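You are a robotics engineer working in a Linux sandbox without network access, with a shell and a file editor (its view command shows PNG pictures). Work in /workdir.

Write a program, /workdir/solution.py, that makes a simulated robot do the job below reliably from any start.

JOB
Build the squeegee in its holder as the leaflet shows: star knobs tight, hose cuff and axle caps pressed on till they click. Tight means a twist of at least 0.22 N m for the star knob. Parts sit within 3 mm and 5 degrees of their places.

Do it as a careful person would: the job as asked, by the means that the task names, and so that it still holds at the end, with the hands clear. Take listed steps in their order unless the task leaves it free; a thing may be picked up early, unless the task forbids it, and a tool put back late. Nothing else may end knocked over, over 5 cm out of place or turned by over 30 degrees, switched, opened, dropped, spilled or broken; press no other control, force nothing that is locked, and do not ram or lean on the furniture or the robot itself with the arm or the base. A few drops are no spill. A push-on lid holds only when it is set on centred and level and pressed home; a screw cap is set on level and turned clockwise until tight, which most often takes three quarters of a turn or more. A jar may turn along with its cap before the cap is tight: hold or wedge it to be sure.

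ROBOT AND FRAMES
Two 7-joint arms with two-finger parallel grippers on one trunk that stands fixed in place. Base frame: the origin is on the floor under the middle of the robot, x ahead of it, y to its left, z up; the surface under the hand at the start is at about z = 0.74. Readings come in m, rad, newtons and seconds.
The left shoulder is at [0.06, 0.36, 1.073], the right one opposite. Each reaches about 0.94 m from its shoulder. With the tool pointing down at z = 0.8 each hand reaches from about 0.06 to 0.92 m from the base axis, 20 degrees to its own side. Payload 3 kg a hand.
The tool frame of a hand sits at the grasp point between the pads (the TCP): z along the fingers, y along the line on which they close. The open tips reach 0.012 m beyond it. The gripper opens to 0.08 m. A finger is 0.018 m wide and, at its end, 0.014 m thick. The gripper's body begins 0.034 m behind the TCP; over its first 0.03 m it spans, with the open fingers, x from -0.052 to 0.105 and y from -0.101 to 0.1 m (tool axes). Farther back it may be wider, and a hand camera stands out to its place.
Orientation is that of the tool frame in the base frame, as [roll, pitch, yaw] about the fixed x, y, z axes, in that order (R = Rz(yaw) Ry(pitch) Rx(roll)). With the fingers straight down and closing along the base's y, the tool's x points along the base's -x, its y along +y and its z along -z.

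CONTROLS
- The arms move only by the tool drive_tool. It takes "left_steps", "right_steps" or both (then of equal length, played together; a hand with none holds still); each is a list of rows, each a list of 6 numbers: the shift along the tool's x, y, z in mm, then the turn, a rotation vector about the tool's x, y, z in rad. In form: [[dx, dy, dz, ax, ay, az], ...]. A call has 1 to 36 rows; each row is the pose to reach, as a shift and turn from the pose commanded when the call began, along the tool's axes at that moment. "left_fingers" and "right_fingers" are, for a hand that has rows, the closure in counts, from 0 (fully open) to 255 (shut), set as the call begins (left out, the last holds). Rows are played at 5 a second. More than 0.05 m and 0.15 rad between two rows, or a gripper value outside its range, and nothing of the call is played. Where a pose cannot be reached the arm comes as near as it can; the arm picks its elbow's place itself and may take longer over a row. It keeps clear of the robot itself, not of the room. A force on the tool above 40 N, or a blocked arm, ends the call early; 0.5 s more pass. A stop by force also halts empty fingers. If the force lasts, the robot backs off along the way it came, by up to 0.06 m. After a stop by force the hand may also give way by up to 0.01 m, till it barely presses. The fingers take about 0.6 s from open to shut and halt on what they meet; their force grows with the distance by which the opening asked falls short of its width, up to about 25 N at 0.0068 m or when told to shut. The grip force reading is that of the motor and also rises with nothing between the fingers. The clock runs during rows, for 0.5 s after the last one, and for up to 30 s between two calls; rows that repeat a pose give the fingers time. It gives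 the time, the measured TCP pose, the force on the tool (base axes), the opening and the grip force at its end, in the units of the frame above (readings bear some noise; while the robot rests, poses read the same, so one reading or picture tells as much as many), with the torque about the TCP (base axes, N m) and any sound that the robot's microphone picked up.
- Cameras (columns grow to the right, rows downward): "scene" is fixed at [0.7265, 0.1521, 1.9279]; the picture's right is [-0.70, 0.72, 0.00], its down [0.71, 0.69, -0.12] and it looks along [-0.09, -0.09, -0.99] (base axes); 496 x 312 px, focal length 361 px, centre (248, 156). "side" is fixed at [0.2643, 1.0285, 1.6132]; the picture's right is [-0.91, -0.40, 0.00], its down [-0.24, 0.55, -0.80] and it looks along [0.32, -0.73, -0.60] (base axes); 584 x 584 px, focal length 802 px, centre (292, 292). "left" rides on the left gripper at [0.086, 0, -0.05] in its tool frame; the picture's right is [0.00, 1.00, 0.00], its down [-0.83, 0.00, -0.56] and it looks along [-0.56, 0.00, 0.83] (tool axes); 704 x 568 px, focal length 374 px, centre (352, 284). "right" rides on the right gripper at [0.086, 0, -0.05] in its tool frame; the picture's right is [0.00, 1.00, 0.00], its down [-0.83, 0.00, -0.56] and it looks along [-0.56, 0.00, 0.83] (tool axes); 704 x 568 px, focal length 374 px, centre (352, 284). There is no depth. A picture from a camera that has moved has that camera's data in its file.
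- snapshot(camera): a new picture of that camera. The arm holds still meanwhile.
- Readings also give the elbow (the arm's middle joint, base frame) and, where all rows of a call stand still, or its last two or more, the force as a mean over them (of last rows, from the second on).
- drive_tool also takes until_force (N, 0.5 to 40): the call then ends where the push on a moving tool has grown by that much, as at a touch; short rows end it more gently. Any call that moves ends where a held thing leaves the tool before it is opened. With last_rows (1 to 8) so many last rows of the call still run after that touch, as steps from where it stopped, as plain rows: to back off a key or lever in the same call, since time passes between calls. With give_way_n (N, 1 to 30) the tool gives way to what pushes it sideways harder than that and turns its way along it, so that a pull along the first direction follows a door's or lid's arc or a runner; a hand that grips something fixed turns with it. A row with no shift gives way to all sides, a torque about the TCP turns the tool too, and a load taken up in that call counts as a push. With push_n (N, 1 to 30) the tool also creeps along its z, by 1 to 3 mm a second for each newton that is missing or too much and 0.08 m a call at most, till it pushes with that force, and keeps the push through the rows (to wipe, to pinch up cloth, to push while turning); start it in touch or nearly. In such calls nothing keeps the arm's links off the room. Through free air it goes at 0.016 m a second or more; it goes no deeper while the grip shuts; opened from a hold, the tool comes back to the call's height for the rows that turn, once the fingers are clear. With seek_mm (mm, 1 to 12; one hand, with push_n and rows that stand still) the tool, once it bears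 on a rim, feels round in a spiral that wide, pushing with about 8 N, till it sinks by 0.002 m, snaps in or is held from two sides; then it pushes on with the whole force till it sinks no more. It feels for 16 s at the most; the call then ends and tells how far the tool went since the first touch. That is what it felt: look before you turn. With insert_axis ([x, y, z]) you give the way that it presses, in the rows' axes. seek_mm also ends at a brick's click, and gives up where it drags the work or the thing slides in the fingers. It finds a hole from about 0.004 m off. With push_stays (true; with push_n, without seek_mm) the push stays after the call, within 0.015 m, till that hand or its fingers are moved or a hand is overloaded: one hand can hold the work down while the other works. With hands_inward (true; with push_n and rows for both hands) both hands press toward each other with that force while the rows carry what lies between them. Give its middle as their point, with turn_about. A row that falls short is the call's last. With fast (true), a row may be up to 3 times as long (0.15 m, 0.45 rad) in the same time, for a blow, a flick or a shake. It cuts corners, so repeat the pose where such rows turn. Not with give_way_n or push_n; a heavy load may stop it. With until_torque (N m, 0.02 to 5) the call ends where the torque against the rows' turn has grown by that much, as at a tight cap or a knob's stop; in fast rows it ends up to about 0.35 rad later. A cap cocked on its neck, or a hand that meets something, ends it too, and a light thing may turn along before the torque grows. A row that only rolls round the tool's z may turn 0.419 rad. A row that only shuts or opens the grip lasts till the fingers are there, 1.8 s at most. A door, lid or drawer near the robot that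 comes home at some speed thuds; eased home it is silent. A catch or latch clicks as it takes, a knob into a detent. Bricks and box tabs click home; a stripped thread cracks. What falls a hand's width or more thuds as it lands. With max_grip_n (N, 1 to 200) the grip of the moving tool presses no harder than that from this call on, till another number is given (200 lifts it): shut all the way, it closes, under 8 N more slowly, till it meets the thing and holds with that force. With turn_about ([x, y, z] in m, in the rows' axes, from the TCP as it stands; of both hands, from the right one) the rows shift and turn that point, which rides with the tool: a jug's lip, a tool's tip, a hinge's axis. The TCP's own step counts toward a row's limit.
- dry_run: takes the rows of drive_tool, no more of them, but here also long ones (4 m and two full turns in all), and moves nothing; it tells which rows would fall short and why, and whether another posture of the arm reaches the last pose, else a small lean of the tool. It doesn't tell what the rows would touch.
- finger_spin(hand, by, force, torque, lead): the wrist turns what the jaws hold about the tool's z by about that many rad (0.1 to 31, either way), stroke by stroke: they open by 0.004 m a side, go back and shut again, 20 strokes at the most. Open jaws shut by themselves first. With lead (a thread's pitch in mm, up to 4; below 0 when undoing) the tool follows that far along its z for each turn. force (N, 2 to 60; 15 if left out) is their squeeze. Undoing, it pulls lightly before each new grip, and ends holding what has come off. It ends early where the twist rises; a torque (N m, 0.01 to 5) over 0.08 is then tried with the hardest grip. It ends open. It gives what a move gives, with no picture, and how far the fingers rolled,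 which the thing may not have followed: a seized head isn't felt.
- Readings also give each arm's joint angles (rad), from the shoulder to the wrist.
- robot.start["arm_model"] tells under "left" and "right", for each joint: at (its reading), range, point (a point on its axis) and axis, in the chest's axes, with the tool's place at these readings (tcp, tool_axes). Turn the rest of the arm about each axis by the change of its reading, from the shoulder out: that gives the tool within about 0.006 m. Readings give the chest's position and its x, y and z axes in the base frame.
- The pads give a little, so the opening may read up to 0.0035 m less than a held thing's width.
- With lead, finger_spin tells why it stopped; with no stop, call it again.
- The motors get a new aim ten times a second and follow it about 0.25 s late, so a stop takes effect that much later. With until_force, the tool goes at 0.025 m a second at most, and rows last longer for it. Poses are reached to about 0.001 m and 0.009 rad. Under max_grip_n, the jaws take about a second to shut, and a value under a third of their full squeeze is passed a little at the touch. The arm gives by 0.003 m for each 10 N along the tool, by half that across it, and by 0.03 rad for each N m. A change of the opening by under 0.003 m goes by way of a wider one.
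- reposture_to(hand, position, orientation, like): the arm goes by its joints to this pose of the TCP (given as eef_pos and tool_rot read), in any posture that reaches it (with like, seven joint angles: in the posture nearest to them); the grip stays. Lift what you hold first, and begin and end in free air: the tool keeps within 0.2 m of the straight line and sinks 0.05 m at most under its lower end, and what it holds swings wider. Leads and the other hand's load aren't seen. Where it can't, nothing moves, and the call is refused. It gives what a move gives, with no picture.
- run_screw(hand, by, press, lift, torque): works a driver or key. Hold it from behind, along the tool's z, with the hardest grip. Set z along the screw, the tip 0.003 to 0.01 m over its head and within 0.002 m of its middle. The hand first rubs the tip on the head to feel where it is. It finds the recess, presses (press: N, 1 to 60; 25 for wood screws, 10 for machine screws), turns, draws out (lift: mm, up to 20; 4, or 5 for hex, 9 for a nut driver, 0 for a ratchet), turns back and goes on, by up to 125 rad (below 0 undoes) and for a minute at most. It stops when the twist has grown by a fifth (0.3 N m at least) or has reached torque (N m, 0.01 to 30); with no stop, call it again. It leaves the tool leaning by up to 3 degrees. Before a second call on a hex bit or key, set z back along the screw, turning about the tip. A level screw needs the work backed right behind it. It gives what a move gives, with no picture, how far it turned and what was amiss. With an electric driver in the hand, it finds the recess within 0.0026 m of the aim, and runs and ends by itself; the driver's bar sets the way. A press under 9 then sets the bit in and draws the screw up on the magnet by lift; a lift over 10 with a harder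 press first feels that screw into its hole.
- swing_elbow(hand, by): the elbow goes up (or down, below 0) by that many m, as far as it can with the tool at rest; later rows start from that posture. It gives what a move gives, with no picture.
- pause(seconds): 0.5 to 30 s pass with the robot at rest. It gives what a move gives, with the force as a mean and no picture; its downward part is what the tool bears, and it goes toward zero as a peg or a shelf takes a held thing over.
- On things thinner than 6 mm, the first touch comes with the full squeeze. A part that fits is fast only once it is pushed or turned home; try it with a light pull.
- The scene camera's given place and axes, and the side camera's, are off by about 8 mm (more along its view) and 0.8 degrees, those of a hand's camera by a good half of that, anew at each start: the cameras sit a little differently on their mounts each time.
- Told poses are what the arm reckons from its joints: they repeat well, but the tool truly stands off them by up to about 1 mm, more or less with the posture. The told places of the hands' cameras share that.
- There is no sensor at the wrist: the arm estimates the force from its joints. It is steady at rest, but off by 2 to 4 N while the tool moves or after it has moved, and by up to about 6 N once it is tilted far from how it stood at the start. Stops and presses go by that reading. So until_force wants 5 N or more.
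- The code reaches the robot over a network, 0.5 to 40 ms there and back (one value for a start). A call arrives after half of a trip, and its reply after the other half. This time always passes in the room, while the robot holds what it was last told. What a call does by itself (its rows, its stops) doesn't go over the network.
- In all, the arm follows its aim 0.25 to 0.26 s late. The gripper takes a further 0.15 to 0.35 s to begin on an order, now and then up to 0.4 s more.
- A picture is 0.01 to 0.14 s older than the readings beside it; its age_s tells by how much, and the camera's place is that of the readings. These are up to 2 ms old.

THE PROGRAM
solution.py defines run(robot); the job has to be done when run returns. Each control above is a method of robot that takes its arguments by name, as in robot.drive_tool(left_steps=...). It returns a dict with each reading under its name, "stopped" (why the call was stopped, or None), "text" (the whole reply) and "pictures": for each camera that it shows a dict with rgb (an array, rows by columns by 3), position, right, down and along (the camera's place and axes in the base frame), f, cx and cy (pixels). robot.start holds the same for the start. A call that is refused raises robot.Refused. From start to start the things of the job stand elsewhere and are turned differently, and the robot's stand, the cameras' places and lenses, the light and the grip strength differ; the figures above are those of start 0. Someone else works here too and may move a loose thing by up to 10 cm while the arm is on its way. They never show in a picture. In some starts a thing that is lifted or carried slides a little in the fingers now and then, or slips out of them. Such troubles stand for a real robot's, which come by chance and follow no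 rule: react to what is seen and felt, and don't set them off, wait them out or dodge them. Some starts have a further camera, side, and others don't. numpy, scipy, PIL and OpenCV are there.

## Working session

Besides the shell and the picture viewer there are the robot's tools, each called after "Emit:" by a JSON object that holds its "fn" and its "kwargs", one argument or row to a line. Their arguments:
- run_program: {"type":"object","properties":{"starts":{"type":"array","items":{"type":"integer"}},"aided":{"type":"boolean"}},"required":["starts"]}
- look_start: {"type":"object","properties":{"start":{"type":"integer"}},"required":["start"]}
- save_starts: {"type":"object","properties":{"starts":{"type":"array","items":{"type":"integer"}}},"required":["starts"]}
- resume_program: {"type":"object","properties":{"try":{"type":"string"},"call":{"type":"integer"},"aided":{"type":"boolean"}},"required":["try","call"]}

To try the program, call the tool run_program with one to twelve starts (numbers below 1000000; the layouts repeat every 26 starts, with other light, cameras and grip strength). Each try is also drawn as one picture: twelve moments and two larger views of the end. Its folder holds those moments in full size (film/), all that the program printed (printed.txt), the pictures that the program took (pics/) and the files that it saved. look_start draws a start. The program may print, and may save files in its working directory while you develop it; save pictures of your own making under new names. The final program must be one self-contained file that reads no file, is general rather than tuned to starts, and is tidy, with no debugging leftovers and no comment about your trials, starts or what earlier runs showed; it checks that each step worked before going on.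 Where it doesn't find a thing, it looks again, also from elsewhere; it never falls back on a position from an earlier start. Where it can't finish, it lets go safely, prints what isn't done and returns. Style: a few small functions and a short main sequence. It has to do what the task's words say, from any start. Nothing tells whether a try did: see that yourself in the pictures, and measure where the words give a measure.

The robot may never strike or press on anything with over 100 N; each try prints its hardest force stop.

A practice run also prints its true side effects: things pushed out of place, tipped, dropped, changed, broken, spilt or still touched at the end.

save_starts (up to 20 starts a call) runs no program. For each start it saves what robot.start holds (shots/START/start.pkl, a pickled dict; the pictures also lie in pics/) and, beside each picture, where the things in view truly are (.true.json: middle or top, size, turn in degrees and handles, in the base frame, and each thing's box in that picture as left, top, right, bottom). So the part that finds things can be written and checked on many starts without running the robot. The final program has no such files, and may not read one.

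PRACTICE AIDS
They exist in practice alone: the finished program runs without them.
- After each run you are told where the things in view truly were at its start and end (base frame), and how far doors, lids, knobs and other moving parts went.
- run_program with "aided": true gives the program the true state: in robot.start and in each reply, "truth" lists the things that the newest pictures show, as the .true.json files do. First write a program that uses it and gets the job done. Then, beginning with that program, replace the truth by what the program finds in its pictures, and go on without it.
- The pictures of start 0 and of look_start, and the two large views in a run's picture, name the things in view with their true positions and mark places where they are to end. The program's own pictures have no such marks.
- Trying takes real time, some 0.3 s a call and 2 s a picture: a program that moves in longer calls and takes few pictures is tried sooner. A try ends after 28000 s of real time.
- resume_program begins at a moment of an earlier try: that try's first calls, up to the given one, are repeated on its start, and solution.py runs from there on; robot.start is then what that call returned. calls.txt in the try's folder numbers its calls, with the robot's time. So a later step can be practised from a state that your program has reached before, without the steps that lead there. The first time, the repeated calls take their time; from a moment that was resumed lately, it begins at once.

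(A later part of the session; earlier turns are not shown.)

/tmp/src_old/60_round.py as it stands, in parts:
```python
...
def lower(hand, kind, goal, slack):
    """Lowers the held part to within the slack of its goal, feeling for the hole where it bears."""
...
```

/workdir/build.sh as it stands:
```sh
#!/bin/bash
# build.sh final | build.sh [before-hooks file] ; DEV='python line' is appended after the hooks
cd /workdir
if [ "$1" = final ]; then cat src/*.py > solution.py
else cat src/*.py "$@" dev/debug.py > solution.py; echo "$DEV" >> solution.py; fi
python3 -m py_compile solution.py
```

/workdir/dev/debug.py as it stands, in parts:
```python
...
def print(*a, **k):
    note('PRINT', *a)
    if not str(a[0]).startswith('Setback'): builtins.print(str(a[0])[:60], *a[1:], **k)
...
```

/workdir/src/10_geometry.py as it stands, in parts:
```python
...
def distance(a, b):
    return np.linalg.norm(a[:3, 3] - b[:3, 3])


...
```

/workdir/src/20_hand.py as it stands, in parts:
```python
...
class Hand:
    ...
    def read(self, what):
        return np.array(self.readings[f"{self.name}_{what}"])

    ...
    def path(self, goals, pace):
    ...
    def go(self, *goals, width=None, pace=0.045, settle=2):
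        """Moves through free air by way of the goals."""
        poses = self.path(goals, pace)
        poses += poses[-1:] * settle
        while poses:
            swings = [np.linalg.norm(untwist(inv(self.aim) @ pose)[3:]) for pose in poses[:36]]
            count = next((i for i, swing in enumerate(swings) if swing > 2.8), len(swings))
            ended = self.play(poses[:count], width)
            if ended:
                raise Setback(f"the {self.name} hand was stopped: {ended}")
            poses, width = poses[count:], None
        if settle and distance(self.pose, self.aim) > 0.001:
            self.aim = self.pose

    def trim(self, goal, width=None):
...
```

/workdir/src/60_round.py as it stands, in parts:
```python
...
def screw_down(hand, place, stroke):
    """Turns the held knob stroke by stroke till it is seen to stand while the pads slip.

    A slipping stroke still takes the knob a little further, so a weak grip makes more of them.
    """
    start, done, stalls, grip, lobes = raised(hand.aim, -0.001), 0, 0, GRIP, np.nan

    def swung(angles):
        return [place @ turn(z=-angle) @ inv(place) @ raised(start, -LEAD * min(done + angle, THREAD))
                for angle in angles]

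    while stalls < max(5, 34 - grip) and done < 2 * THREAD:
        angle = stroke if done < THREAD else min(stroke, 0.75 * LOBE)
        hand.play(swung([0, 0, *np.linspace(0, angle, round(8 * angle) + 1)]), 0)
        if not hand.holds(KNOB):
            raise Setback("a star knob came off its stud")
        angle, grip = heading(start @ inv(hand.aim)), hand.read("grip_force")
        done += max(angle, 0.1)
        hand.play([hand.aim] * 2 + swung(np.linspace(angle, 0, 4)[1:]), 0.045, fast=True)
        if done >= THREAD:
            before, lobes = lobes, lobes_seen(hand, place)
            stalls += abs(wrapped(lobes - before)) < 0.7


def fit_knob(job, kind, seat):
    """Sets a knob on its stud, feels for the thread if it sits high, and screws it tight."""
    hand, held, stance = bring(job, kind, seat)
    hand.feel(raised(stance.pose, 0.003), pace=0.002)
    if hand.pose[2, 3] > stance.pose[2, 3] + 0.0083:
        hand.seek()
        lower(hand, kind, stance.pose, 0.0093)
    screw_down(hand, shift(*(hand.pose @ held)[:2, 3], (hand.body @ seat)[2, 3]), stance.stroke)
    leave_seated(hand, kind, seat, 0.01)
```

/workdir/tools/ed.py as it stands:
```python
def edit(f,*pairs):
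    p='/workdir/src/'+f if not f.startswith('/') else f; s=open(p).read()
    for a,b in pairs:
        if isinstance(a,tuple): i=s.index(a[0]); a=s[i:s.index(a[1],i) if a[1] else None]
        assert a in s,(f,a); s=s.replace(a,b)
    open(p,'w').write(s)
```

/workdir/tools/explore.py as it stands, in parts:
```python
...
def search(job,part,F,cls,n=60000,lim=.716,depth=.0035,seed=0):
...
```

```bash
cd /workdir && python3 - <<'E'
import sys; sys.path.insert(0,'tools')
from ed import edit
edit('20_hand.py',
('''        if settle and distance(self.pose, self.aim) > 0.001:
            self.aim = self.pose
''','''        if settle:
            self.find_aim(0.001)

    def find_aim(self, slack):
        """A call that ends under load leaves the aim unknown; in free air it is the pose that is read."""
        if distance(self.pose, self.aim) > slack:
            self.aim = self.pose
'''))
edit('60_round.py',
('''0.045, fast=True)
''','''0.045, fast=True)
        hand.find_aim(0.002)
'''),
('lower(hand, kind, stance.pose, 0.0093)','lower(hand, kind, stance.pose, 0.0115)'))
E
python3 - <<'E'
import re,glob,numpy as np
v=[]
for f in glob.glob('/workdir/runs/028_start*/trace.txt'):
    for l in open(f):
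        if 'screw_down 5 w>0.0450' in l:
            m=eval(re.search(r'miss (\[[^]]*\])',l).group(1)); v.append(m[:3])
v=np.array(v); n=np.linalg.norm(v,axis=1); print(len(v),v.mean(0),np.percentile(n,[50,90,99,100]))
E
```

```text
1946 [ 0.00966084  0.26387461 -0.09398767] [1.55241747 3.09192328 4.69777727 5.47083175]
```

```bash
cd /workdir && python3 - <<'E'
import re,glob,numpy as np
for f in sorted(glob.glob('/workdir/runs/028_start*/trace.txt'))[:7]:
    a=[];b=[]
    def flush():
        if a: print(f[14:26],len(a),'ret',np.round(np.mean(a,0),1),np.round(np.std(a,0),1),'first',a[0],'fwd',np.round(np.mean([x[0] for x in b],0),1),'F',np.round(np.mean([x[1] for x in b],0),1))
        a.clear(); b.clear()
    for l in open(f):
        if 'STEP' in l: flush()
        if 'screw_down' in l and 'miss' in l:
            m=eval(re.search(r'miss (\[[^]]*\])',l).group(1))[:3]; F=eval(re.search(r' F (\[[^]]*\])',l).group(1))
            (a.append(m) if 'w>0.0450' in l else b.append((m,F)))
E
```

```text
028_start100 37 ret [ 1.   0.3 -0.1] [0.5 0.8 0.4] first [0.2, -0.9, 0.2] fwd [ 0.6  1.3 -0.1] F [-2.3  2.9 -0.1]
028_start100 37 ret [-0.3 -0.5 -0.3] [0.3 0.4 0.5] first [0.5, 0.0, -0.3] fwd [-0.3  2.  -0.5] F [-1.3  4.7  0.4]
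028_start100 37 ret [ 1.  -1.4  0.5] [0.3 0.5 0.7] first [0.2, -1.0, -0.0] fwd [1.2 1.2 0.2] F [-2.2  4.2 -0. ]
028_start100 38 ret [-0.1  1.7  0.9] [0.4 0.7 0.7] first [0.4, -0.3, 0.4] fwd [0.4 0.6 0.8] F [2.  0.1 0.4]
028_start102 38 ret [1.2 1.6 0.4] [0.3 0.6 0.5] first [1.1, 0.5, -0.4] fwd [1.2 0.2 0.3] F [-0.3 -2.   1.7]
028_start102 38 ret [1.  0.5 0.7] [0.6 0.5 1. ] first [0.1, -0.4, -1.0] fwd [ 0.8 -0.   0.7] F [-0.8 -1.   1.6]
028_start102 38 ret [-0.5 -0.3 -0.1] [0.5 0.8 0.5] first [0.0, 0.7, -0.2] fwd [-0.5  0.3  0. ] F [-0.6  2.9  1.7]
028_start102 70 ret [-0.3 -0.8 -0.9] [0.4 1.4 0.9] first [-0.5, 1.5, 0.1] fwd [-0.4 -1.1 -0.9] F [ 1.9 -2.  -0.1]
028_start51/ 65 ret [-0.4 -0.8  1.2] [0.4 0.8 0.6] first [-0.3, 0.4, -0.1] fwd [-0.3  0.3  1.1] F [-1.9  3.4  1. ]
028_start51/ 65 ret [1.4 0.  1.5] [0.5 0.4 0.7] first [0.3, -0.4, -0.3] fwd [ 1.1 -0.4  1.4] F [-2.5  0.3  1.3]
028_start51/ 111 ret [ 1.3 -0.5 -0.4] [1.1 1.4 0.6] first [0.6, -0.3, -0.1] fwd [ 1.1  0.6 -0.4] F [ 1.4  1.6 -0.1]
028_start80/ 38 ret [ 1.3  0.1 -1. ] [0.7 0.4 0.6] first [0.0, -0.3, 0.0] fwd [ 1.  1. -1.] F [-2.6  1.6  0.8]
028_start80/ 38 ret [ 1.4  0.2 -0.4] [0.5 0.5 0.5] first [0.3, 0.6, 0.0] fwd [ 1.   0.3 -0.5] F [-2.   0.1  0.5]
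028_start80/ 38 ret [ 0.2  0.3 -0.5] [0.3 0.5 0.6] first [0.4, -0.3, -0.3] fwd [ 0.4  0.8 -0.6] F [3.1 2.  2.1]
028_start80/ 38 ret [ 0.1  0.1 -0.3] [0.3 0.4 0.4] first [0.6, 0.3, 0.5] fwd [ 0.5  0.8 -0.2] F [3.6 3.5 2.2]
028_start81/ 65 ret [-0.5 -0.2  1.5] [0.8 0.5 0.6] first [0.9, -0.2, 0.0] fwd [-0.5  0.9  1.5] F [-1.9  3.9 -0.1]
028_start81/ 66 ret [0.2 0.4 0.4] [0.4 0.7 0.5] first [0.9, 1.4, -0.4] fwd [0.2 1.6 0.2] F [-0.3  3.8 -0.2]
028_start81/ 65 ret [-0.1  0.1 -0.6] [0.6 0.6 0.7] first [0.7, -0.1, 0.2] fwd [ 0.1  0.9 -0.7] F [-1.2  2.7 -0.5]
028_start82/ 37 ret [-0.4  1.3 -0.8] [0.4 0.5 0.6] first [0.2, 0.0, -0.6] fwd [ 0.3  0.4 -0.8] F [ 1.5 -3.7 -0.2]
028_start82/ 37 ret [ 0.5 -0.4 -0.4] [0.4 0.6 0.6] first [0.7, -1.0, 0.0] fwd [ 0.6  0.2 -0.5] F [-1.7 -0.  -0.3]
028_start82/ 38 ret [ 0.4  2.8 -1.1] [0.3 0.6 0.6] first [0.4, 3.0, -0.9] fwd [ 1.1 -0.4 -0.9] F [ 0.2 -4.9  0.8]
028_start82/ 37 ret [0.8 1.7 1.4] [0.4 0.8 0.9] first [0.3, 0.5, 0.8] fwd [1.7 0.6 1.5] F [ 5.6 -0.8  0. ]
028_start85/ 38 ret [-0.8  0.4  1.4] [0.5 0.5 1. ] first [-0.4, -0.7, -0.7] fwd [-1.   0.3  1.3] F [-2.  -2.1 -1.8]
028_start85/ 38 ret [ 0.2  0.8 -1.9] [0.4 0.5 1. ] first [1.3, 0.8, -0.4] fwd [-0.1 -0.2 -2. ] F [-0.9 -4.3 -1.2]
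028_start85/ 38 ret [-0.7  0.7  0.2] [0.4 0.6 0.4] first [-0.5, 0.6, 0.4] fwd [-0.5  1.2  0.3] F [0.3 1.5 0.2]
028_start85/ 40 ret [-0.2 -0.7  1. ] [0.5 0.5 0.6] first [-1.2, -0.7, -0.3] fwd [-0.1 -0.4  0.9] F [0.4 1.8 0.1]
```

```bash
cd /workdir && sed -i 's/hand.find_aim(0.002)/hand.find_aim(0.0015)/' src/60_round.py && python3 - <<'E'
import sys; sys.path.insert(0,'tools')
from ed import edit
edit('20_hand.py',('"""A call that ends under load leaves the aim unknown; in free air it is the pose that is read."""','"""The arm\'s aim drifts from call to call, most under load; in free air it is the pose that is read."""'))
E
DEV="" ./build.sh
```

```text
(no output)
```

Emit:
{"fn": "run_program", "kwargs": {
  "starts": [133,112,115,118,129,104,105,109,110,113,114,119]
}}

```text
start 133: the program ran to its end; ended at 2689 s after 1292 calls; force stops 0; side effects: none; picture: runs/030_start133/film.png
truly, at the start (base frame, m): notched rubber strip middle [0.657, 0.1, 0.764], turned -90.0 degrees; plain rubber strip middle [0.612, 0.1, 0.764], turned -90.0 degrees; clamp cover middle [0.736, 0.115, 0.744], turned -90.0 degrees; thick washer middle [0.565, 0.209, 0.744], turned 2.0 degrees; thick washer middle [0.728, 0.344, 0.744], turned 105.0 degrees; thick washer middle [0.616, -0.223, 0.744], turned -87.0 degrees; thick washer middle [0.565, 0.023, 0.744], turned 123.0 degrees; flanged bush middle [0.639, 0.404, 0.75], turned -17.0 degrees; bumper wheel middle [0.636, 0.475, 0.748], turned 63.0 degrees; flanged bush middle [0.917, -0.152, 0.75], turned -53.0 degrees; bumper wheel middle [0.738, -0.157, 0.748], turned 79.0 degrees; neck seal middle [0.755, 0.494, 0.744], turned 173.0 degrees; debris grid middle [0.675, -0.272, 0.749],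 turned 45.0 degrees; star knob middle [0.834, 0.427, 0.753], turned 42.0 degrees; star knob middle [0.618, 0.342, 0.753], turned 58.0 degrees; star knob middle [0.658, -0.141, 0.753], turned 110.0 degrees
truly, at the end (base frame, m): notched rubber strip middle [0.84, 0.101, 0.776], turned -90.0 degrees; plain rubber strip middle [0.796, 0.099, 0.776], turned -90.0 degrees; clamp cover middle [0.818, 0.099, 0.805], turned -90.0 degrees; thick washer middle [0.808, 0.159, 0.814], turned -9.0 degrees; thick washer middle [0.82, 0.234, 0.814], turned 82.0 degrees; thick washer middle [0.82, -0.036, 0.814], turned -73.0 degrees; thick washer middle [0.808, 0.039, 0.814], turned 124.0 degrees; flanged bush middle [0.841, 0.304, 0.802], turned 14.0 degrees; bumper wheel middle [0.841, 0.304, 0.803], turned 96.0 degrees; flanged bush middle [0.84, -0.106, 0.802], turned -88.0 degrees; bumper wheel middle [0.84, -0.106, 0.803], turned 13.0 degrees; neck seal middle [0.805, 0.099, 0.814], turned 145.0 degrees; debris grid middle [0.805, 0.099, 0.839], turned 67.0 degrees; star knob middle [0.821, 0.234, 0.831], turned -66.0 degrees; star knob middle [0.808, 0.16, 0.831], turned -29.0 degrees; star knob middle [0.808, 0.04, 0.831], turned 52.0 degrees
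Not done: axle cap
real s 6115 cpu 194

start 112: the program ran to its end; ended at 1889 s after 850 calls; force stops 0; side effects: none; picture: runs/030_start112/film.png
truly, at the start (base frame, m): notched rubber strip middle [0.657, -0.05, 0.764], turned -90.0 degrees; plain rubber strip middle [0.603, -0.059, 0.764], turned -93.0 degrees; clamp cover middle [0.72, -0.05, 0.744], turned -90.0 degrees; thick washer middle [0.832, 0.163, 0.744], turned 10.0 degrees; thick washer middle [0.755, 0.199, 0.744], turned -72.0 degrees; thick washer middle [0.591, -0.362, 0.744], turned 88.0 degrees; thick washer middle [0.827, -0.523, 0.744], turned 89.0 degrees; flanged bush middle [0.595, 0.199, 0.75], turned -64.0 degrees; bumper wheel middle [0.847, 0.341, 0.748], turned 179.0 degrees; flanged bush middle [0.913, -0.354, 0.75], turned 101.0 degrees; bumper wheel middle [0.661, -0.295, 0.748], turned 57.0 degrees; neck seal middle [0.911, 0.141, 0.744], turned -5.0 degrees; debris grid middle [0.735, -0.273, 0.749], turned -172.0 degrees; star knob middle [0.74, 0.256, 0.753], turned -106.0 degrees; star knob middle [0.663, 0.196, 0.753], turned -9.0 degrees; star knob middle [0.835, -0.46, 0.753], turned 138.0 degrees
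truly, at the end (base frame, m): notched rubber strip middle [0.839, -0.049, 0.776], turned -90.0 degrees; plain rubber strip middle [0.795, -0.049, 0.776], turned -90.0 degrees; clamp cover middle [0.816, -0.051, 0.805], turned -90.0 degrees; thick washer middle [0.82, 0.085, 0.814], turned 79.0 degrees; thick washer middle [0.807, 0.009, 0.814], turned -126.0 degrees; thick washer middle [0.808, -0.111, 0.814], turned 102.0 degrees; thick washer middle [0.82, -0.186, 0.814], turned 117.0 degrees; flanged bush middle [0.841, 0.154, 0.802], turned -20.0 degrees; bumper wheel middle [0.841, 0.154, 0.803], turned -135.0 degrees; flanged bush middle [0.841, -0.256, 0.802], turned -88.0 degrees; bumper wheel middle [0.841, -0.256, 0.803], turned 3.0 degrees; neck seal middle [0.805, -0.051, 0.814], turned -32.0 degrees; debris grid middle [0.805, -0.05, 0.839], turned -123.0 degrees; star knob middle [0.82, 0.085, 0.831], turned -173.0 degrees; star knob middle [0.808, 0.01, 0.831], turned -131.0 degrees; star knob middle [0.821, -0.185, 0.831], turned 134.0 degrees
The squeegee is built.
real s 5235 cpu 101

start 115: the program ran to its end; ended at 1857 s after 871 calls; force stops 0; side effects: none; picture: runs/030_start115/film.png
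truly, at the start (base frame, m): notched rubber strip middle [0.657, 0.05, 0.764], turned -90.0 degrees; plain rubber strip middle [0.602, 0.06, 0.764], turned -92.0 degrees; clamp cover middle [0.72, 0.05, 0.744], turned -90.0 degrees; thick washer middle [0.839, 0.263, 0.744], turned 72.0 degrees; thick washer middle [0.769, 0.47, 0.744], turned -2.0 degrees; thick washer middle [0.815, -0.18, 0.744], turned -139.0 degrees; thick washer middle [0.668, -0.18, 0.744], turned -109.0 degrees; flanged bush middle [0.72, 0.381, 0.75], turned -144.0 degrees; bumper wheel middle [0.821, 0.408, 0.748], turned -2.0 degrees; flanged bush middle [0.581, -0.247, 0.75], turned 125.0 degrees; bumper wheel middle [0.752, -0.421, 0.748], turned 128.0 degrees; neck seal middle [0.69, 0.461, 0.744], turned -167.0 degrees; debris grid middle [0.633, -0.466, 0.749], turned -69.0 degrees; star knob middle [0.814, 0.317, 0.753], turned 163.0 degrees; star knob middle [0.69, 0.301, 0.753], turned -174.0 degrees; star knob middle [0.893, -0.309, 0.753], turned -86.0 degrees
truly, at the end (base frame, m): notched rubber strip middle [0.839, 0.052, 0.776], turned -90.0 degrees; plain rubber strip middle [0.796, 0.051, 0.776], turned -90.0 degrees; clamp cover middle [0.817, 0.051, 0.805], turned -90.0 degrees; thick washer middle [0.808, 0.11, 0.814], turned 76.0 degrees; thick washer middle [0.82, 0.185, 0.814], turned -34.0 degrees; thick washer middle [0.808, -0.009, 0.814], turned 170.0 degrees; thick washer middle [0.82, -0.084, 0.814], turned -107.0 degrees; flanged bush middle [0.84, 0.255, 0.802], turned -112.0 degrees; bumper wheel middle [0.84, 0.255, 0.803], turned 58.0 degrees; flanged bush middle [0.841, -0.154, 0.802], turned 82.0 degrees; bumper wheel middle [0.841, -0.154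, 0.803], turned 85.0 degrees; neck seal middle [0.805, 0.05, 0.814], turned 159.0 degrees; star knob middle [0.82, 0.185, 0.831], turned 108.0 degrees; star knob middle [0.808, 0.11, 0.831], turned 159.0 degrees; star knob middle [0.808, -0.01, 0.831], turned -99.0 degrees; star knob middle [0.821, -0.085, 0.831], turned 147.0 degrees
The squeegee is built.
real s 5293 cpu 121

start 118: the program ran to its end; ended at 1833 s after 834 calls; force stops 0; side effects: none; picture: runs/030_start118/film.png
truly, at the start (base frame, m): notched rubber strip middle [0.655, 0.063, 0.764], turned -90.0 degrees; plain rubber strip middle [0.595, 0.055, 0.764], turned -87.0 degrees; clamp cover middle [0.731, 0.041, 0.744], turned -91.0 degrees; thick washer middle [0.881, 0.316, 0.744], turned 23.0 degrees; thick washer middle [0.765, 0.272, 0.744], turned 125.0 degrees; thick washer middle [0.719, -0.42, 0.744], turned -83.0 degrees; thick washer middle [0.673, -0.353, 0.744], turned -149.0 degrees; flanged bush middle [0.815, 0.312, 0.75], turned 137.0 degrees; bumper wheel middle [0.67, 0.317, 0.748], turned -5.0 degrees; flanged bush middle [0.728, -0.303, 0.75], turned 145.0 degrees; bumper wheel middle [0.875, -0.282, 0.748], turned -70.0 degrees; neck seal middle [0.76, 0.566, 0.744], turned -2.0 degrees; debris grid middle [0.603, -0.355, 0.749], turned -62.0 degrees; star knob middle [0.75, 0.353, 0.753], turned -168.0 degrees; star knob middle [0.731, 0.422, 0.753], turned 86.0 degrees; star knob middle [0.788, -0.283, 0.753], turned 47.0 degrees
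truly, at the end (base frame, m): notched rubber strip middle [0.839, 0.051, 0.776], turned -90.0 degrees; plain rubber strip middle [0.795, 0.051, 0.776], turned -90.0 degrees; clamp cover middle [0.817, 0.05, 0.805], turned -90.0 degrees; thick washer middle [0.808, 0.109, 0.814], turned 69.0 degrees; thick washer middle [0.82, 0.185, 0.814], turned 101.0 degrees; thick washer middle [0.82, -0.086, 0.814], turned -70.0 degrees; thick washer middle [0.808, -0.011, 0.814], turned -111.0 degrees; flanged bush middle [0.841, 0.255, 0.802], turned -174.0 degrees; bumper wheel middle [0.841, 0.254, 0.803], turned 44.0 degrees; flanged bush middle [0.841, -0.156, 0.802], turned 111.0 degrees; bumper wheel middle [0.841, -0.156, 0.803], turned -120.0 degrees; neck seal middle [0.804, 0.05, 0.814], turned -49.0 degrees; debris grid middle [0.805, 0.05, 0.839], turned -29.0 degrees; star knob middle [0.808, 0.11, 0.831], turned 101.0 degrees; star knob middle [0.82, 0.185, 0.831], turned 11.0 degrees; star knob middle [0.821, -0.085, 0.831], turned -60.0 degrees
The squeegee is built.
real s 4766 cpu 111

start 129: the program ran to its end; ended at 248 s after 115 calls; force stops 1, the hardest at 40 N; side effects: none; picture: runs/030_start129/film.png
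truly, at the start (base frame, m): notched rubber strip middle [0.657, 0.0, 0.764], turned -90.0 degrees; plain rubber strip middle [0.59, 0.022, 0.764], turned -90.0 degrees; clamp cover middle [0.72, 0.0, 0.744], turned -90.0 degrees; thick washer middle [0.857, 0.246, 0.744], turned 34.0 degrees; thick washer middle [0.62, 0.242, 0.744], turned -126.0 degrees; thick washer middle [0.633, -0.457, 0.744], turned -81.0 degrees; thick washer middle [0.809, -0.22, 0.744], turned 62.0 degrees; flanged bush middle [0.804, 0.434, 0.75], turned -172.0 degrees; bumper wheel middle [0.654, 0.336, 0.748], turned 139.0 degrees; flanged bush middle [0.844, -0.378, 0.75], turned -23.0 degrees; bumper wheel middle [0.868, -0.295, 0.748], turned -115.0 degrees; neck seal middle [0.864, 0.335, 0.744], turned -93.0 degrees; debris grid middle [0.724, -0.411, 0.749], turned -132.0 degrees; star knob middle [0.707, 0.213, 0.753], turned 144.0 degrees; star knob middle [0.77, 0.232, 0.753], turned 79.0 degrees; star knob middle [0.861, -0.085, 0.753], turned 147.0 degrees
truly, at the end (base frame, m): notched rubber strip middle [0.618, 0.009, 0.764], turned -115.0 degrees; plain rubber strip middle [0.588, 0.019, 0.764], turned -109.0 degrees; clamp cover middle [0.721, 0.0, 0.744], turned -90.0 degrees; thick washer middle [0.857, 0.246, 0.744], turned 34.0 degrees; thick washer middle [0.62, 0.242, 0.744], turned -126.0 degrees; thick washer middle [0.633, -0.457, 0.744], turned -81.0 degrees; thick washer middle [0.809, -0.22, 0.744], turned 62.0 degrees; flanged bush middle [0.804, 0.434, 0.75], turned -172.0 degrees; bumper wheel middle [0.654, 0.336, 0.748], turned 139.0 degrees; flanged bush middle [0.844, -0.378, 0.75], turned -23.0 degrees; bumper wheel middle [0.868, -0.295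, 0.748], turned -115.0 degrees; neck seal middle [0.864, 0.335, 0.744], turned -93.0 degrees; debris grid middle [0.724, -0.411, 0.749], turned -132.0 degrees; star knob middle [0.684, 0.511, 0.753], turned -178.0 degrees; star knob middle [0.684, 0.421, 0.753], turned 72.0 degrees; star knob middle [0.861, -0.085, 0.753], turned 147.0 degrees
Not done: plain rubber strip, notched rubber strip, clamp co
real s 472 cpu 73

start 104: the program ran to its end; ended at 1720 s after 770 calls; force stops 0; side effects: none; picture: runs/030_start104/film.png
truly, at the start (base frame, m): notched rubber strip middle [0.657, -0.05, 0.764], turned -90.0 degrees; plain rubber strip middle [0.597, -0.077, 0.764], turned -86.0 degrees; clamp cover middle [0.72, -0.05, 0.744], turned -90.0 degrees; thick washer middle [0.884, 0.318, 0.744], turned 49.0 degrees; thick washer middle [0.691, 0.377, 0.744], turned 38.0 degrees; thick washer middle [0.739, -0.286, 0.744], turned 111.0 degrees; thick washer middle [0.674, -0.349, 0.744], turned 84.0 degrees; flanged bush middle [0.67, 0.206, 0.75], turned 164.0 degrees; bumper wheel middle [0.689, 0.285, 0.748], turned 15.0 degrees; flanged bush middle [0.69, -0.4, 0.75], turned 142.0 degrees; bumper wheel middle [0.717, -0.593, 0.748], turned -27.0 degrees; neck seal middle [0.623, 0.431, 0.744], turned 15.0 degrees; debris grid middle [0.785, -0.259, 0.749], turned 41.0 degrees; star knob middle [0.721, 0.207, 0.753], turned -178.0 degrees; star knob middle [0.889, 0.221, 0.753], turned 33.0 degrees; star knob middle [0.765, -0.351, 0.753], turned -51.0 degrees
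truly, at the end (base frame, m): notched rubber strip middle [0.839, -0.05, 0.776], turned -90.0 degrees; plain rubber strip middle [0.795, -0.05, 0.776], turned -90.0 degrees; clamp cover middle [0.816, -0.051, 0.805], turned -90.0 degrees; thick washer middle [0.807, 0.009, 0.814], turned 13.0 degrees; thick washer middle [0.808, -0.111, 0.814], turned 126.0 degrees; thick washer middle [0.82, -0.186, 0.814], turned 92.0 degrees; bumper wheel middle [0.84, 0.154, 0.803], turned 67.0 degrees; flanged bush middle [0.841, -0.255, 0.802], turned 98.0 degrees; bumper wheel middle [0.841, -0.256, 0.803], turned -66.0 degrees; neck seal middle [0.805, -0.05, 0.814], turned -23.0 degrees; debris grid middle [0.805, -0.05, 0.839], turned 57.0 degrees; star knob middle [0.808, 0.01, 0.831], turned 95.0 degrees; star knob middle [0.82, 0.085, 0.831], turned 4.0 degrees; star knob middle [0.808, -0.11, 0.831], turned -171.0 degrees; star knob middle [0.821, -0.185, 0.831], turned -163.0 degrees; axle cap middle [0.84, 0.155, 0.821], turned -35.0 degrees
The squeegee is built.
real s 5119 cpu 85

start 105: the program ran to its end; ended at 1700 s after 750 calls; force stops 0; side effects: none; picture: runs/030_start105/film.png
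truly, at the start (base frame, m): notched rubber strip middle [0.657, -0.077, 0.764], turned -90.0 degrees; plain rubber strip middle [0.602, -0.032, 0.764], turned -89.0 degrees; clamp cover middle [0.733, -0.053, 0.744], turned -89.0 degrees; thick washer middle [0.625, 0.424, 0.744], turned 2.0 degrees; thick washer middle [0.683, 0.204, 0.744], turned 137.0 degrees; thick washer middle [0.777, -0.271, 0.744], turned -158.0 degrees; thick washer middle [0.676, -0.482, 0.744], turned 13.0 degrees; flanged bush middle [0.652, 0.484, 0.75], turned -83.0 degrees; bumper wheel middle [0.762, 0.2, 0.748], turned 156.0 degrees; flanged bush middle [0.861, -0.319, 0.75], turned 39.0 degrees; bumper wheel middle [0.669, -0.398, 0.748], turned -109.0 degrees; neck seal middle [0.641, 0.276, 0.744], turned 59.0 degrees; debris grid middle [0.83, -0.427, 0.749], turned 103.0 degrees; star knob middle [0.626, 0.207, 0.753], turned -76.0 degrees; star knob middle [0.724, 0.29, 0.753], turned 113.0 degrees; star knob middle [0.725, -0.304, 0.753], turned -93.0 degrees
truly, at the end (base frame, m): notched rubber strip middle [0.839, -0.05, 0.776], turned -90.0 degrees; plain rubber strip middle [0.796, -0.05, 0.776], turned -90.0 degrees; clamp cover middle [0.817, -0.05, 0.805], turned -90.0 degrees; thick washer middle [0.82, 0.084, 0.814], turned -27.0 degrees; thick washer middle [0.808, 0.009, 0.814], turned 115.0 degrees; thick washer middle [0.808, -0.111, 0.814], turned -158.0 degrees; thick washer middle [0.821, -0.185, 0.814], turned 29.0 degrees; flanged bush middle [0.84, 0.154, 0.802], turned -69.0 degrees; bumper wheel middle [0.84, 0.154, 0.803], turned -149.0 degrees; flanged bush middle [0.841, -0.256, 0.802], turned -64.0 degrees; bumper wheel middle [0.841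, -0.256, 0.803], turned -29.0 degrees; neck seal middle [0.805, -0.051, 0.814], turned 35.0 degrees; debris grid middle [0.805, -0.051, 0.839], turned 140.0 degrees; star knob middle [0.808, 0.01, 0.831], turned 145.0 degrees; star knob middle [0.82, 0.085, 0.831], turned 7.0 degrees; star knob middle [0.808, -0.11, 0.831], turned 153.0 degrees
The squeegee is built.
real s 4976 cpu 79

start 109: the program ran to its end; ended at 296 s after 94 calls; force stops 0; side effects: wj sq plain on the floor; picture: runs/030_start109/film.png
truly, at the start (base frame, m): notched rubber strip middle [0.65, 0.165, 0.764], turned -90.0 degrees; plain rubber strip middle [0.592, 0.145, 0.764], turned -88.0 degrees; clamp cover middle [0.732, 0.158, 0.744], turned -93.0 degrees; thick washer middle [0.846, 0.579, 0.744], turned 55.0 degrees; thick washer middle [0.717, 0.372, 0.744], turned -4.0 degrees; thick washer middle [0.575, -0.34, 0.744], turned 97.0 degrees; thick washer middle [0.589, -0.271, 0.744], turned -34.0 degrees; flanged bush middle [0.758, 0.523, 0.75], turned 117.0 degrees; bumper wheel middle [0.739, 0.455, 0.748], turned 32.0 degrees; flanged bush middle [0.689, -0.299, 0.75], turned -168.0 degrees; bumper wheel middle [0.691, -0.215, 0.748], turned 121.0 degrees; neck seal middle [0.633, 0.469, 0.744], turned -77.0 degrees; debris grid middle [0.714, -0.066, 0.749], turned -179.0 degrees; star knob middle [0.9, 0.537, 0.753], turned 90.0 degrees; star knob middle [0.664, 0.573, 0.753], turned 1.0 degrees; star knob middle [0.653, -0.09, 0.753], turned 147.0 degrees
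truly, at the end (base frame, m): notched rubber strip middle [0.65, 0.165, 0.764], turned -90.0 degrees; plain rubber strip middle [0.125, 0.256, 0.016], turned 138.0 degrees; clamp cover middle [0.732, 0.158, 0.744], turned -93.0 degrees; thick washer middle [0.846, 0.579, 0.744], turned 55.0 degrees; thick washer middle [0.717, 0.372, 0.744], turned -4.0 degrees; thick washer middle [0.575, -0.34, 0.744], turned 97.0 degrees; thick washer middle [0.589, -0.271, 0.744], turned -34.0 degrees; flanged bush middle [0.758, 0.523, 0.75], turned 117.0 degrees; bumper wheel middle [0.739, 0.455, 0.748], turned 32.0 degrees; flanged bush middle [0.689, -0.299, 0.75], turned -168.0 degrees; bumper wheel middle [0.691, -0.215, 0.748], turned 121.0 degrees; neck seal middle [0.633, 0.469, 0.744], turned -77.0 degrees; debris grid middle [0.714, -0.066, 0.749], turned -179.0 degrees; star knob middle [0.9, 0.537, 0.753], turned 90.0 degrees; star knob middle [0.664, 0.573, 0.753], turned 1.0 degrees; star knob middle [0.653, -0.09, 0.753], turned 147.0 degrees
Not done: plain rubber strip, notched rubber strip, clamp co
real s 584 cpu 158

start 110: the program ran to its end; ended at 1713 s after 793 calls; force stops 0; side effects: none; picture: runs/030_start110/film.png
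truly, at the start (base frame, m): notched rubber strip middle [0.657, -0.05, 0.764], turned -90.0 degrees; plain rubber strip middle [0.595, -0.014, 0.764], turned -87.0 degrees; clamp cover middle [0.738, -0.101, 0.744], turned -87.0 degrees; thick washer middle [0.873, 0.298, 0.744], turned 22.0 degrees; thick washer middle [0.691, 0.285, 0.744], turned 141.0 degrees; thick washer middle [0.696, -0.309, 0.744], turned -10.0 degrees; thick washer middle [0.889, -0.301, 0.744], turned -24.0 degrees; flanged bush middle [0.668, 0.398, 0.75], turned -179.0 degrees; bumper wheel middle [0.809, 0.215, 0.748], turned 153.0 degrees; flanged bush middle [0.599, -0.241, 0.75], turned -167.0 degrees; bumper wheel middle [0.84, -0.428, 0.748], turned 111.0 degrees; neck seal middle [0.606, 0.41, 0.744], turned 139.0 degrees; debris grid middle [0.645, -0.26, 0.749], turned -139.0 degrees; star knob middle [0.828, 0.395, 0.753], turned -174.0 degrees; star knob middle [0.692, 0.223, 0.753], turned -19.0 degrees; star knob middle [0.662, -0.403, 0.753], turned 35.0 degrees
truly, at the end (base frame, m): notched rubber strip middle [0.839, -0.052, 0.776], turned -90.0 degrees; plain rubber strip middle [0.795, -0.05, 0.776], turned -90.0 degrees; clamp cover middle [0.816, -0.05, 0.805], turned -90.0 degrees; thick washer middle [0.82, 0.085, 0.814], turned 1.0 degrees; thick washer middle [0.808, 0.009, 0.814], turned 123.0 degrees; thick washer middle [0.82, -0.186, 0.814], turned -4.0 degrees; thick washer middle [0.808, -0.111, 0.814], turned -80.0 degrees; flanged bush middle [0.84, 0.155, 0.802], turned -155.0 degrees; bumper wheel middle [0.84, 0.155, 0.803], turned -143.0 degrees; flanged bush middle [0.841, -0.255, 0.802], turned 148.0 degrees; bumper wheel middle [0.842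, -0.256, 0.803], turned -166.0 degrees; neck seal middle [0.805, -0.051, 0.814], turned 102.0 degrees; debris grid middle [0.805, -0.05, 0.839], turned -119.0 degrees; star knob middle [0.82, 0.085, 0.831], turned 116.0 degrees; star knob middle [0.808, 0.01, 0.831], turned -138.0 degrees; star knob middle [0.821, -0.185, 0.831], turned -71.0 degrees
The squeegee is built.
real s 4712 cpu 88

start 113: the program ran to its end; ended at 1751 s after 808 calls; force stops 0; side effects: none; picture: runs/030_start113/film.png
truly, at the start (base frame, m): notched rubber strip middle [0.657, 0.05, 0.764], turned -90.0 degrees; plain rubber strip middle [0.612, 0.05, 0.764], turned -90.0 degrees; clamp cover middle [0.72, 0.05, 0.744], turned -90.0 degrees; thick washer middle [0.771, 0.346, 0.744], turned 119.0 degrees; thick washer middle [0.611, 0.365, 0.744], turned -86.0 degrees; thick washer middle [0.565, -0.105, 0.744], turned -48.0 degrees; thick washer middle [0.587, -0.176, 0.744], turned -15.0 degrees; flanged bush middle [0.837, 0.543, 0.75], turned 48.0 degrees; bumper wheel middle [0.602, 0.521, 0.748], turned -24.0 degrees; flanged bush middle [0.802, -0.179, 0.75], turned -68.0 degrees; bumper wheel middle [0.616, -0.297, 0.748], turned 73.0 degrees; neck seal middle [0.726, 0.462, 0.744], turned 85.0 degrees; debris grid middle [0.842, -0.25, 0.749], turned 95.0 degrees; star knob middle [0.939, 0.343, 0.753], turned -49.0 degrees; star knob middle [0.688, 0.276, 0.753], turned -32.0 degrees; star knob middle [0.697, -0.156, 0.753], turned -85.0 degrees
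truly, at the end (base frame, m): notched rubber strip middle [0.839, 0.051, 0.776], turned -90.0 degrees; plain rubber strip middle [0.795, 0.051, 0.776], turned -90.0 degrees; clamp cover middle [0.816, 0.05, 0.805], turned -90.0 degrees; thick washer middle [0.808, 0.109, 0.814], turned 101.0 degrees; thick washer middle [0.82, 0.184, 0.814], turned -109.0 degrees; thick washer middle [0.808, -0.01, 0.814], turned -40.0 degrees; thick washer middle [0.82, -0.085, 0.814], turned -32.0 degrees; flanged bush middle [0.84, 0.254, 0.802], turned 62.0 degrees; bumper wheel middle [0.84, 0.254, 0.803], turned -119.0 degrees; flanged bush middle [0.84, -0.155, 0.802], turned -70.0 degrees; bumper wheel middle [0.84, -0.156, 0.803], turned 20.0 degrees; neck seal middle [0.805, 0.05, 0.814], turned 39.0 degrees; debris grid middle [0.805, 0.05, 0.839], turned 112.0 degrees; star knob middle [0.82, 0.185, 0.831], turned -132.0 degrees; star knob middle [0.808, 0.11, 0.831], turned -102.0 degrees; star knob middle [0.808, -0.01, 0.831], turned -177.0 degrees
The squeegee is built.
real s 4859 cpu 102

start 114: the program ran to its end; ended at 361 s after 107 calls; force stops 0; side effects: none; picture: runs/030_start114/film.png
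truly, at the start (base frame, m): notched rubber strip middle [0.657, 0.05, 0.764], turned -90.0 degrees; plain rubber strip middle [0.588, 0.049, 0.764], turned -98.0 degrees; clamp cover middle [0.734, 0.048, 0.744], turned -91.0 degrees; thick washer middle [0.717, 0.559, 0.744], turned 165.0 degrees; thick washer middle [0.615, 0.42, 0.744], turned -21.0 degrees; thick washer middle [0.842, -0.274, 0.744], turned -118.0 degrees; thick washer middle [0.611, -0.399, 0.744], turned -4.0 degrees; flanged bush middle [0.708, 0.361, 0.75], turned -9.0 degrees; bumper wheel middle [0.703, 0.293, 0.748], turned -84.0 degrees; flanged bush middle [0.635, -0.165, 0.75], turned -85.0 degrees; bumper wheel middle [0.703, -0.199, 0.748], turned -91.0 degrees; neck seal middle [0.679, 0.465, 0.744], turned -163.0 degrees; debris grid middle [0.7, -0.364, 0.749], turned -105.0 degrees; star knob middle [0.878, 0.335, 0.753], turned 156.0 degrees; star knob middle [0.599, 0.286, 0.753], turned 18.0 degrees; star knob middle [0.616, -0.258, 0.753], turned 150.0 degrees
truly, at the end (base frame, m): notched rubber strip middle [0.658, 0.05, 0.764], turned -90.0 degrees; plain rubber strip middle [0.609, 0.07, 0.756], turned -83.0 degrees; clamp cover middle [0.734, 0.048, 0.744], turned -91.0 degrees; thick washer middle [0.717, 0.559, 0.744], turned 165.0 degrees; thick washer middle [0.615, 0.42, 0.744], turned -21.0 degrees; thick washer middle [0.842, -0.274, 0.744], turned -118.0 degrees; thick washer middle [0.611, -0.399, 0.744], turned -4.0 degrees; flanged bush middle [0.708, 0.361, 0.75], turned -9.0 degrees; bumper wheel middle [0.703, 0.293, 0.748], turned -84.0 degrees; flanged bush middle [0.635, -0.165, 0.75], turned -85.0 degrees; bumper wheel middle [0.703, -0.199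, 0.748], turned -91.0 degrees; neck seal middle [0.679, 0.465, 0.744], turned -163.0 degrees; debris grid middle [0.7, -0.364, 0.749], turned -105.0 degrees; star knob middle [0.878, 0.335, 0.753], turned 156.0 degrees; star knob middle [0.599, 0.286, 0.753], turned 18.0 degrees; star knob middle [0.616, -0.258, 0.753], turned 150.0 degrees
Not done: plain rubber strip, notched rubber strip, clamp co
real s 693 cpu 199

start 119: the program ran to its end; ended at 1804 s after 831 calls; force stops 0; side effects: none; picture: runs/030_start119/film.png
truly, at the start (base frame, m): notched rubber strip middle [0.657, -0.05, 0.764], turned -90.0 degrees; plain rubber strip middle [0.612, -0.05, 0.764], turned -90.0 degrees; clamp cover middle [0.737, -0.03, 0.744], turned -91.0 degrees; thick washer middle [0.617, 0.212, 0.744], turned 110.0 degrees; thick washer middle [0.592, 0.406, 0.744], turned 104.0 degrees; thick washer middle [0.729, -0.313, 0.744], turned 173.0 degrees; thick washer middle [0.734, -0.269, 0.744], turned -113.0 degrees; flanged bush middle [0.672, 0.299, 0.75], turned 53.0 degrees; bumper wheel middle [0.691, 0.22, 0.748], turned -66.0 degrees; flanged bush middle [0.566, -0.159, 0.75], turned 15.0 degrees; bumper wheel middle [0.92, -0.305, 0.748], turned -96.0 degrees; neck seal middle [0.724, 0.387, 0.744], turned 31.0 degrees; debris grid middle [0.614, -0.549, 0.749], turned 79.0 degrees; star knob middle [0.832, 0.247, 0.753], turned 30.0 degrees; star knob middle [0.861, 0.328, 0.753], turned -110.0 degrees; star knob middle [0.668, -0.385, 0.753], turned 106.0 degrees
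truly, at the end (base frame, m): notched rubber strip middle [0.839, -0.051, 0.776], turned -90.0 degrees; plain rubber strip middle [0.796, -0.051, 0.776], turned -90.0 degrees; clamp cover middle [0.817, -0.05, 0.805], turned -90.0 degrees; thick washer middle [0.82, 0.085, 0.814], turned 79.0 degrees; thick washer middle [0.82, -0.185, 0.814], turned -166.0 degrees; thick washer middle [0.808, -0.11, 0.814], turned 179.0 degrees; flanged bush middle [0.84, 0.155, 0.802], turned 88.0 degrees; bumper wheel middle [0.84, 0.155, 0.803], turned 2.0 degrees; flanged bush middle [0.841, -0.255, 0.802], turned -40.0 degrees; bumper wheel middle [0.841, -0.255, 0.803], turned -15.0 degrees; neck seal middle [0.805, -0.05, 0.814], turned 0.0 degrees; debris grid middle [0.805, -0.05, 0.839], turned 113.0 degrees; star knob middle [0.808, 0.01, 0.831], turned -35.0 degrees; star knob middle [0.82, 0.085, 0.831], turned 146.0 degrees; star knob middle [0.808, -0.11, 0.831], turned 20.0 degrees; star knob middle [0.821, -0.185, 0.831], turned 172.0 degrees
The squeegee is built.
real s 5129 cpu 89
```

```bash
cd /workdir; for d in runs/030_start*; do echo == $d; grep -E 'PRINT Setback|NOT SEATED|STEP' $d/trace.txt | cut -c1-130 | awk '/STEP/{last=$0; next} {if(last!="")print last; last=""; print}' | sed -e 's/PRINT Setback: //' | head -14; done
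```

```text
== runs/030_start104
[1646 c730 v111 4978] STEP 19 axle cap
[1668 c743 v114 5001] a axle cap is not where it was.
== runs/030_start105
== runs/030_start109
[98 c39 v16 190] STEP 0 plain rubber strip
[118 c47 v18 231] the left hand was stopped: stopped in row 11 (left hand): the held thing left the tool; the comma
[149 c57 v22 312] the plain rubber strip was not found.
[172 c63 v25 361] the plain rubber strip was not found.
[196 c69 v28 406] the plain rubber strip was not found.
[219 c75 v31 446] the plain rubber strip was not found.
[242 c81 v34 496] the plain rubber strip was not found.
[266 c87 v37 538] the plain rubber strip was not found.
[288 c93 v40 577] the plain rubber strip was not found.
== runs/030_start110
[246 c111 v32 412] STEP 4 thick washer
[264 c121 v33 432] the left hand was stopped: stopped in row 20 (left hand): the held thing left the tool; the comm
[1432 c632 v95 4250] STEP 13 hose cuff
[1452 c642 v96 4273] the right hand was stopped: stopped in row 19 (right hand): the held thing left the tool; the 
[1518 c681 v102 4381] STEP 15 flanged bush
[1538 c692 v103 4402] the right hand was stopped: stopped in row 10 (right hand): the held thing left the tool; the
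== runs/030_start112
[1672 c733 v107 4778] STEP 15 flanged bush
[1695 c744 v108 4815] the right hand was stopped: stopped in row 24 (right hand): the held thing left the tool; the
== runs/030_start113
[1591 c715 v114 4531] STEP 16 bumper wheel
[1610 c728 v117 4556] a bumper wheel is not where it was.
== runs/030_start114
[127 c52 v17 213] STEP 0 plain rubber strip
[150 c60 v19 256] the left hand was stopped: stopped in row 11 (left hand): the held thing left the tool; the comma
[184 c70 v23 356] the plain rubber strip was not found.
[212 c76 v26 422] the plain rubber strip was not found.
[242 c82 v29 481] the plain rubber strip was not found.
[270 c88 v32 539] the plain rubber strip was not found.
[298 c94 v35 589] the plain rubber strip was not found.
[324 c100 v38 637] the plain rubber strip was not found.
[351 c106 v41 686] the plain rubber strip was not found.
== runs/030_start115
[1571 c709 v119 4700] STEP 12 neck seal
[1592 c722 v122 4729] a neck seal is not where it was.
== runs/030_start118
[1026 c452 v75 2827] STEP 9 star knob
[1047 c465 v78 2851] a star knob is not where it was.
== runs/030_start119
[1168 c512 v84 3589] STEP 10 star knob
[1185 c524 v87 3609] a star knob is not where it was.
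[1600 c724 v115 4629] STEP 16 bumper wheel
[1652 c747 v117 4834] the bumper wheel did not go on.
== runs/030_start129
[83 c35 v14 195] STEP 0 clear_body
[170 c74 v20 318] the body has slid in the fingers.
[195 c86 v22 360] the body was not seen clearly.
[199 c88 v23 366] the body was not seen clearly.
[202 c90 v24 374] the body was not seen clearly.
[205 c92 v25 380] the body was not seen clearly.
[209 c94 v26 390] the body was not seen clearly.
[212 c96 v27 397] the body was not seen clearly.
[216 c98 v28 404] the body was not seen clearly.
[216 c98 v28 404] STEP 0 seat_body
[219 c100 v29 412] the body was not seen clearly.
[222 c102 v30 419] the body was not seen clearly.
[226 c104 v31 428] the body was not seen clearly.
[229 c106 v32 436] the body was not seen clearly.
== runs/030_start133
[561 c271 v65 993] STEP 7 star knob
[580 c281 v67 1018] the star knob has slid in the fingers.
[2059 c956 v171 5422] STEP 19 axle cap
[2133 c997 v187 5511] no axle cap was found.
[2212 c1039 v203 5588] no axle cap was found.
[2291 c1081 v219 5668] no axle cap was found.
[2370 c1123 v235 5758] no axle cap was found.
[2449 c1165 v251 5843] no axle cap was found.
[2526 c1207 v267 5927] no axle cap was found.
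[2605 c1249 v283 6017] no axle cap was found.
[2684 c1291 v299 6112] no axle cap was found.
```

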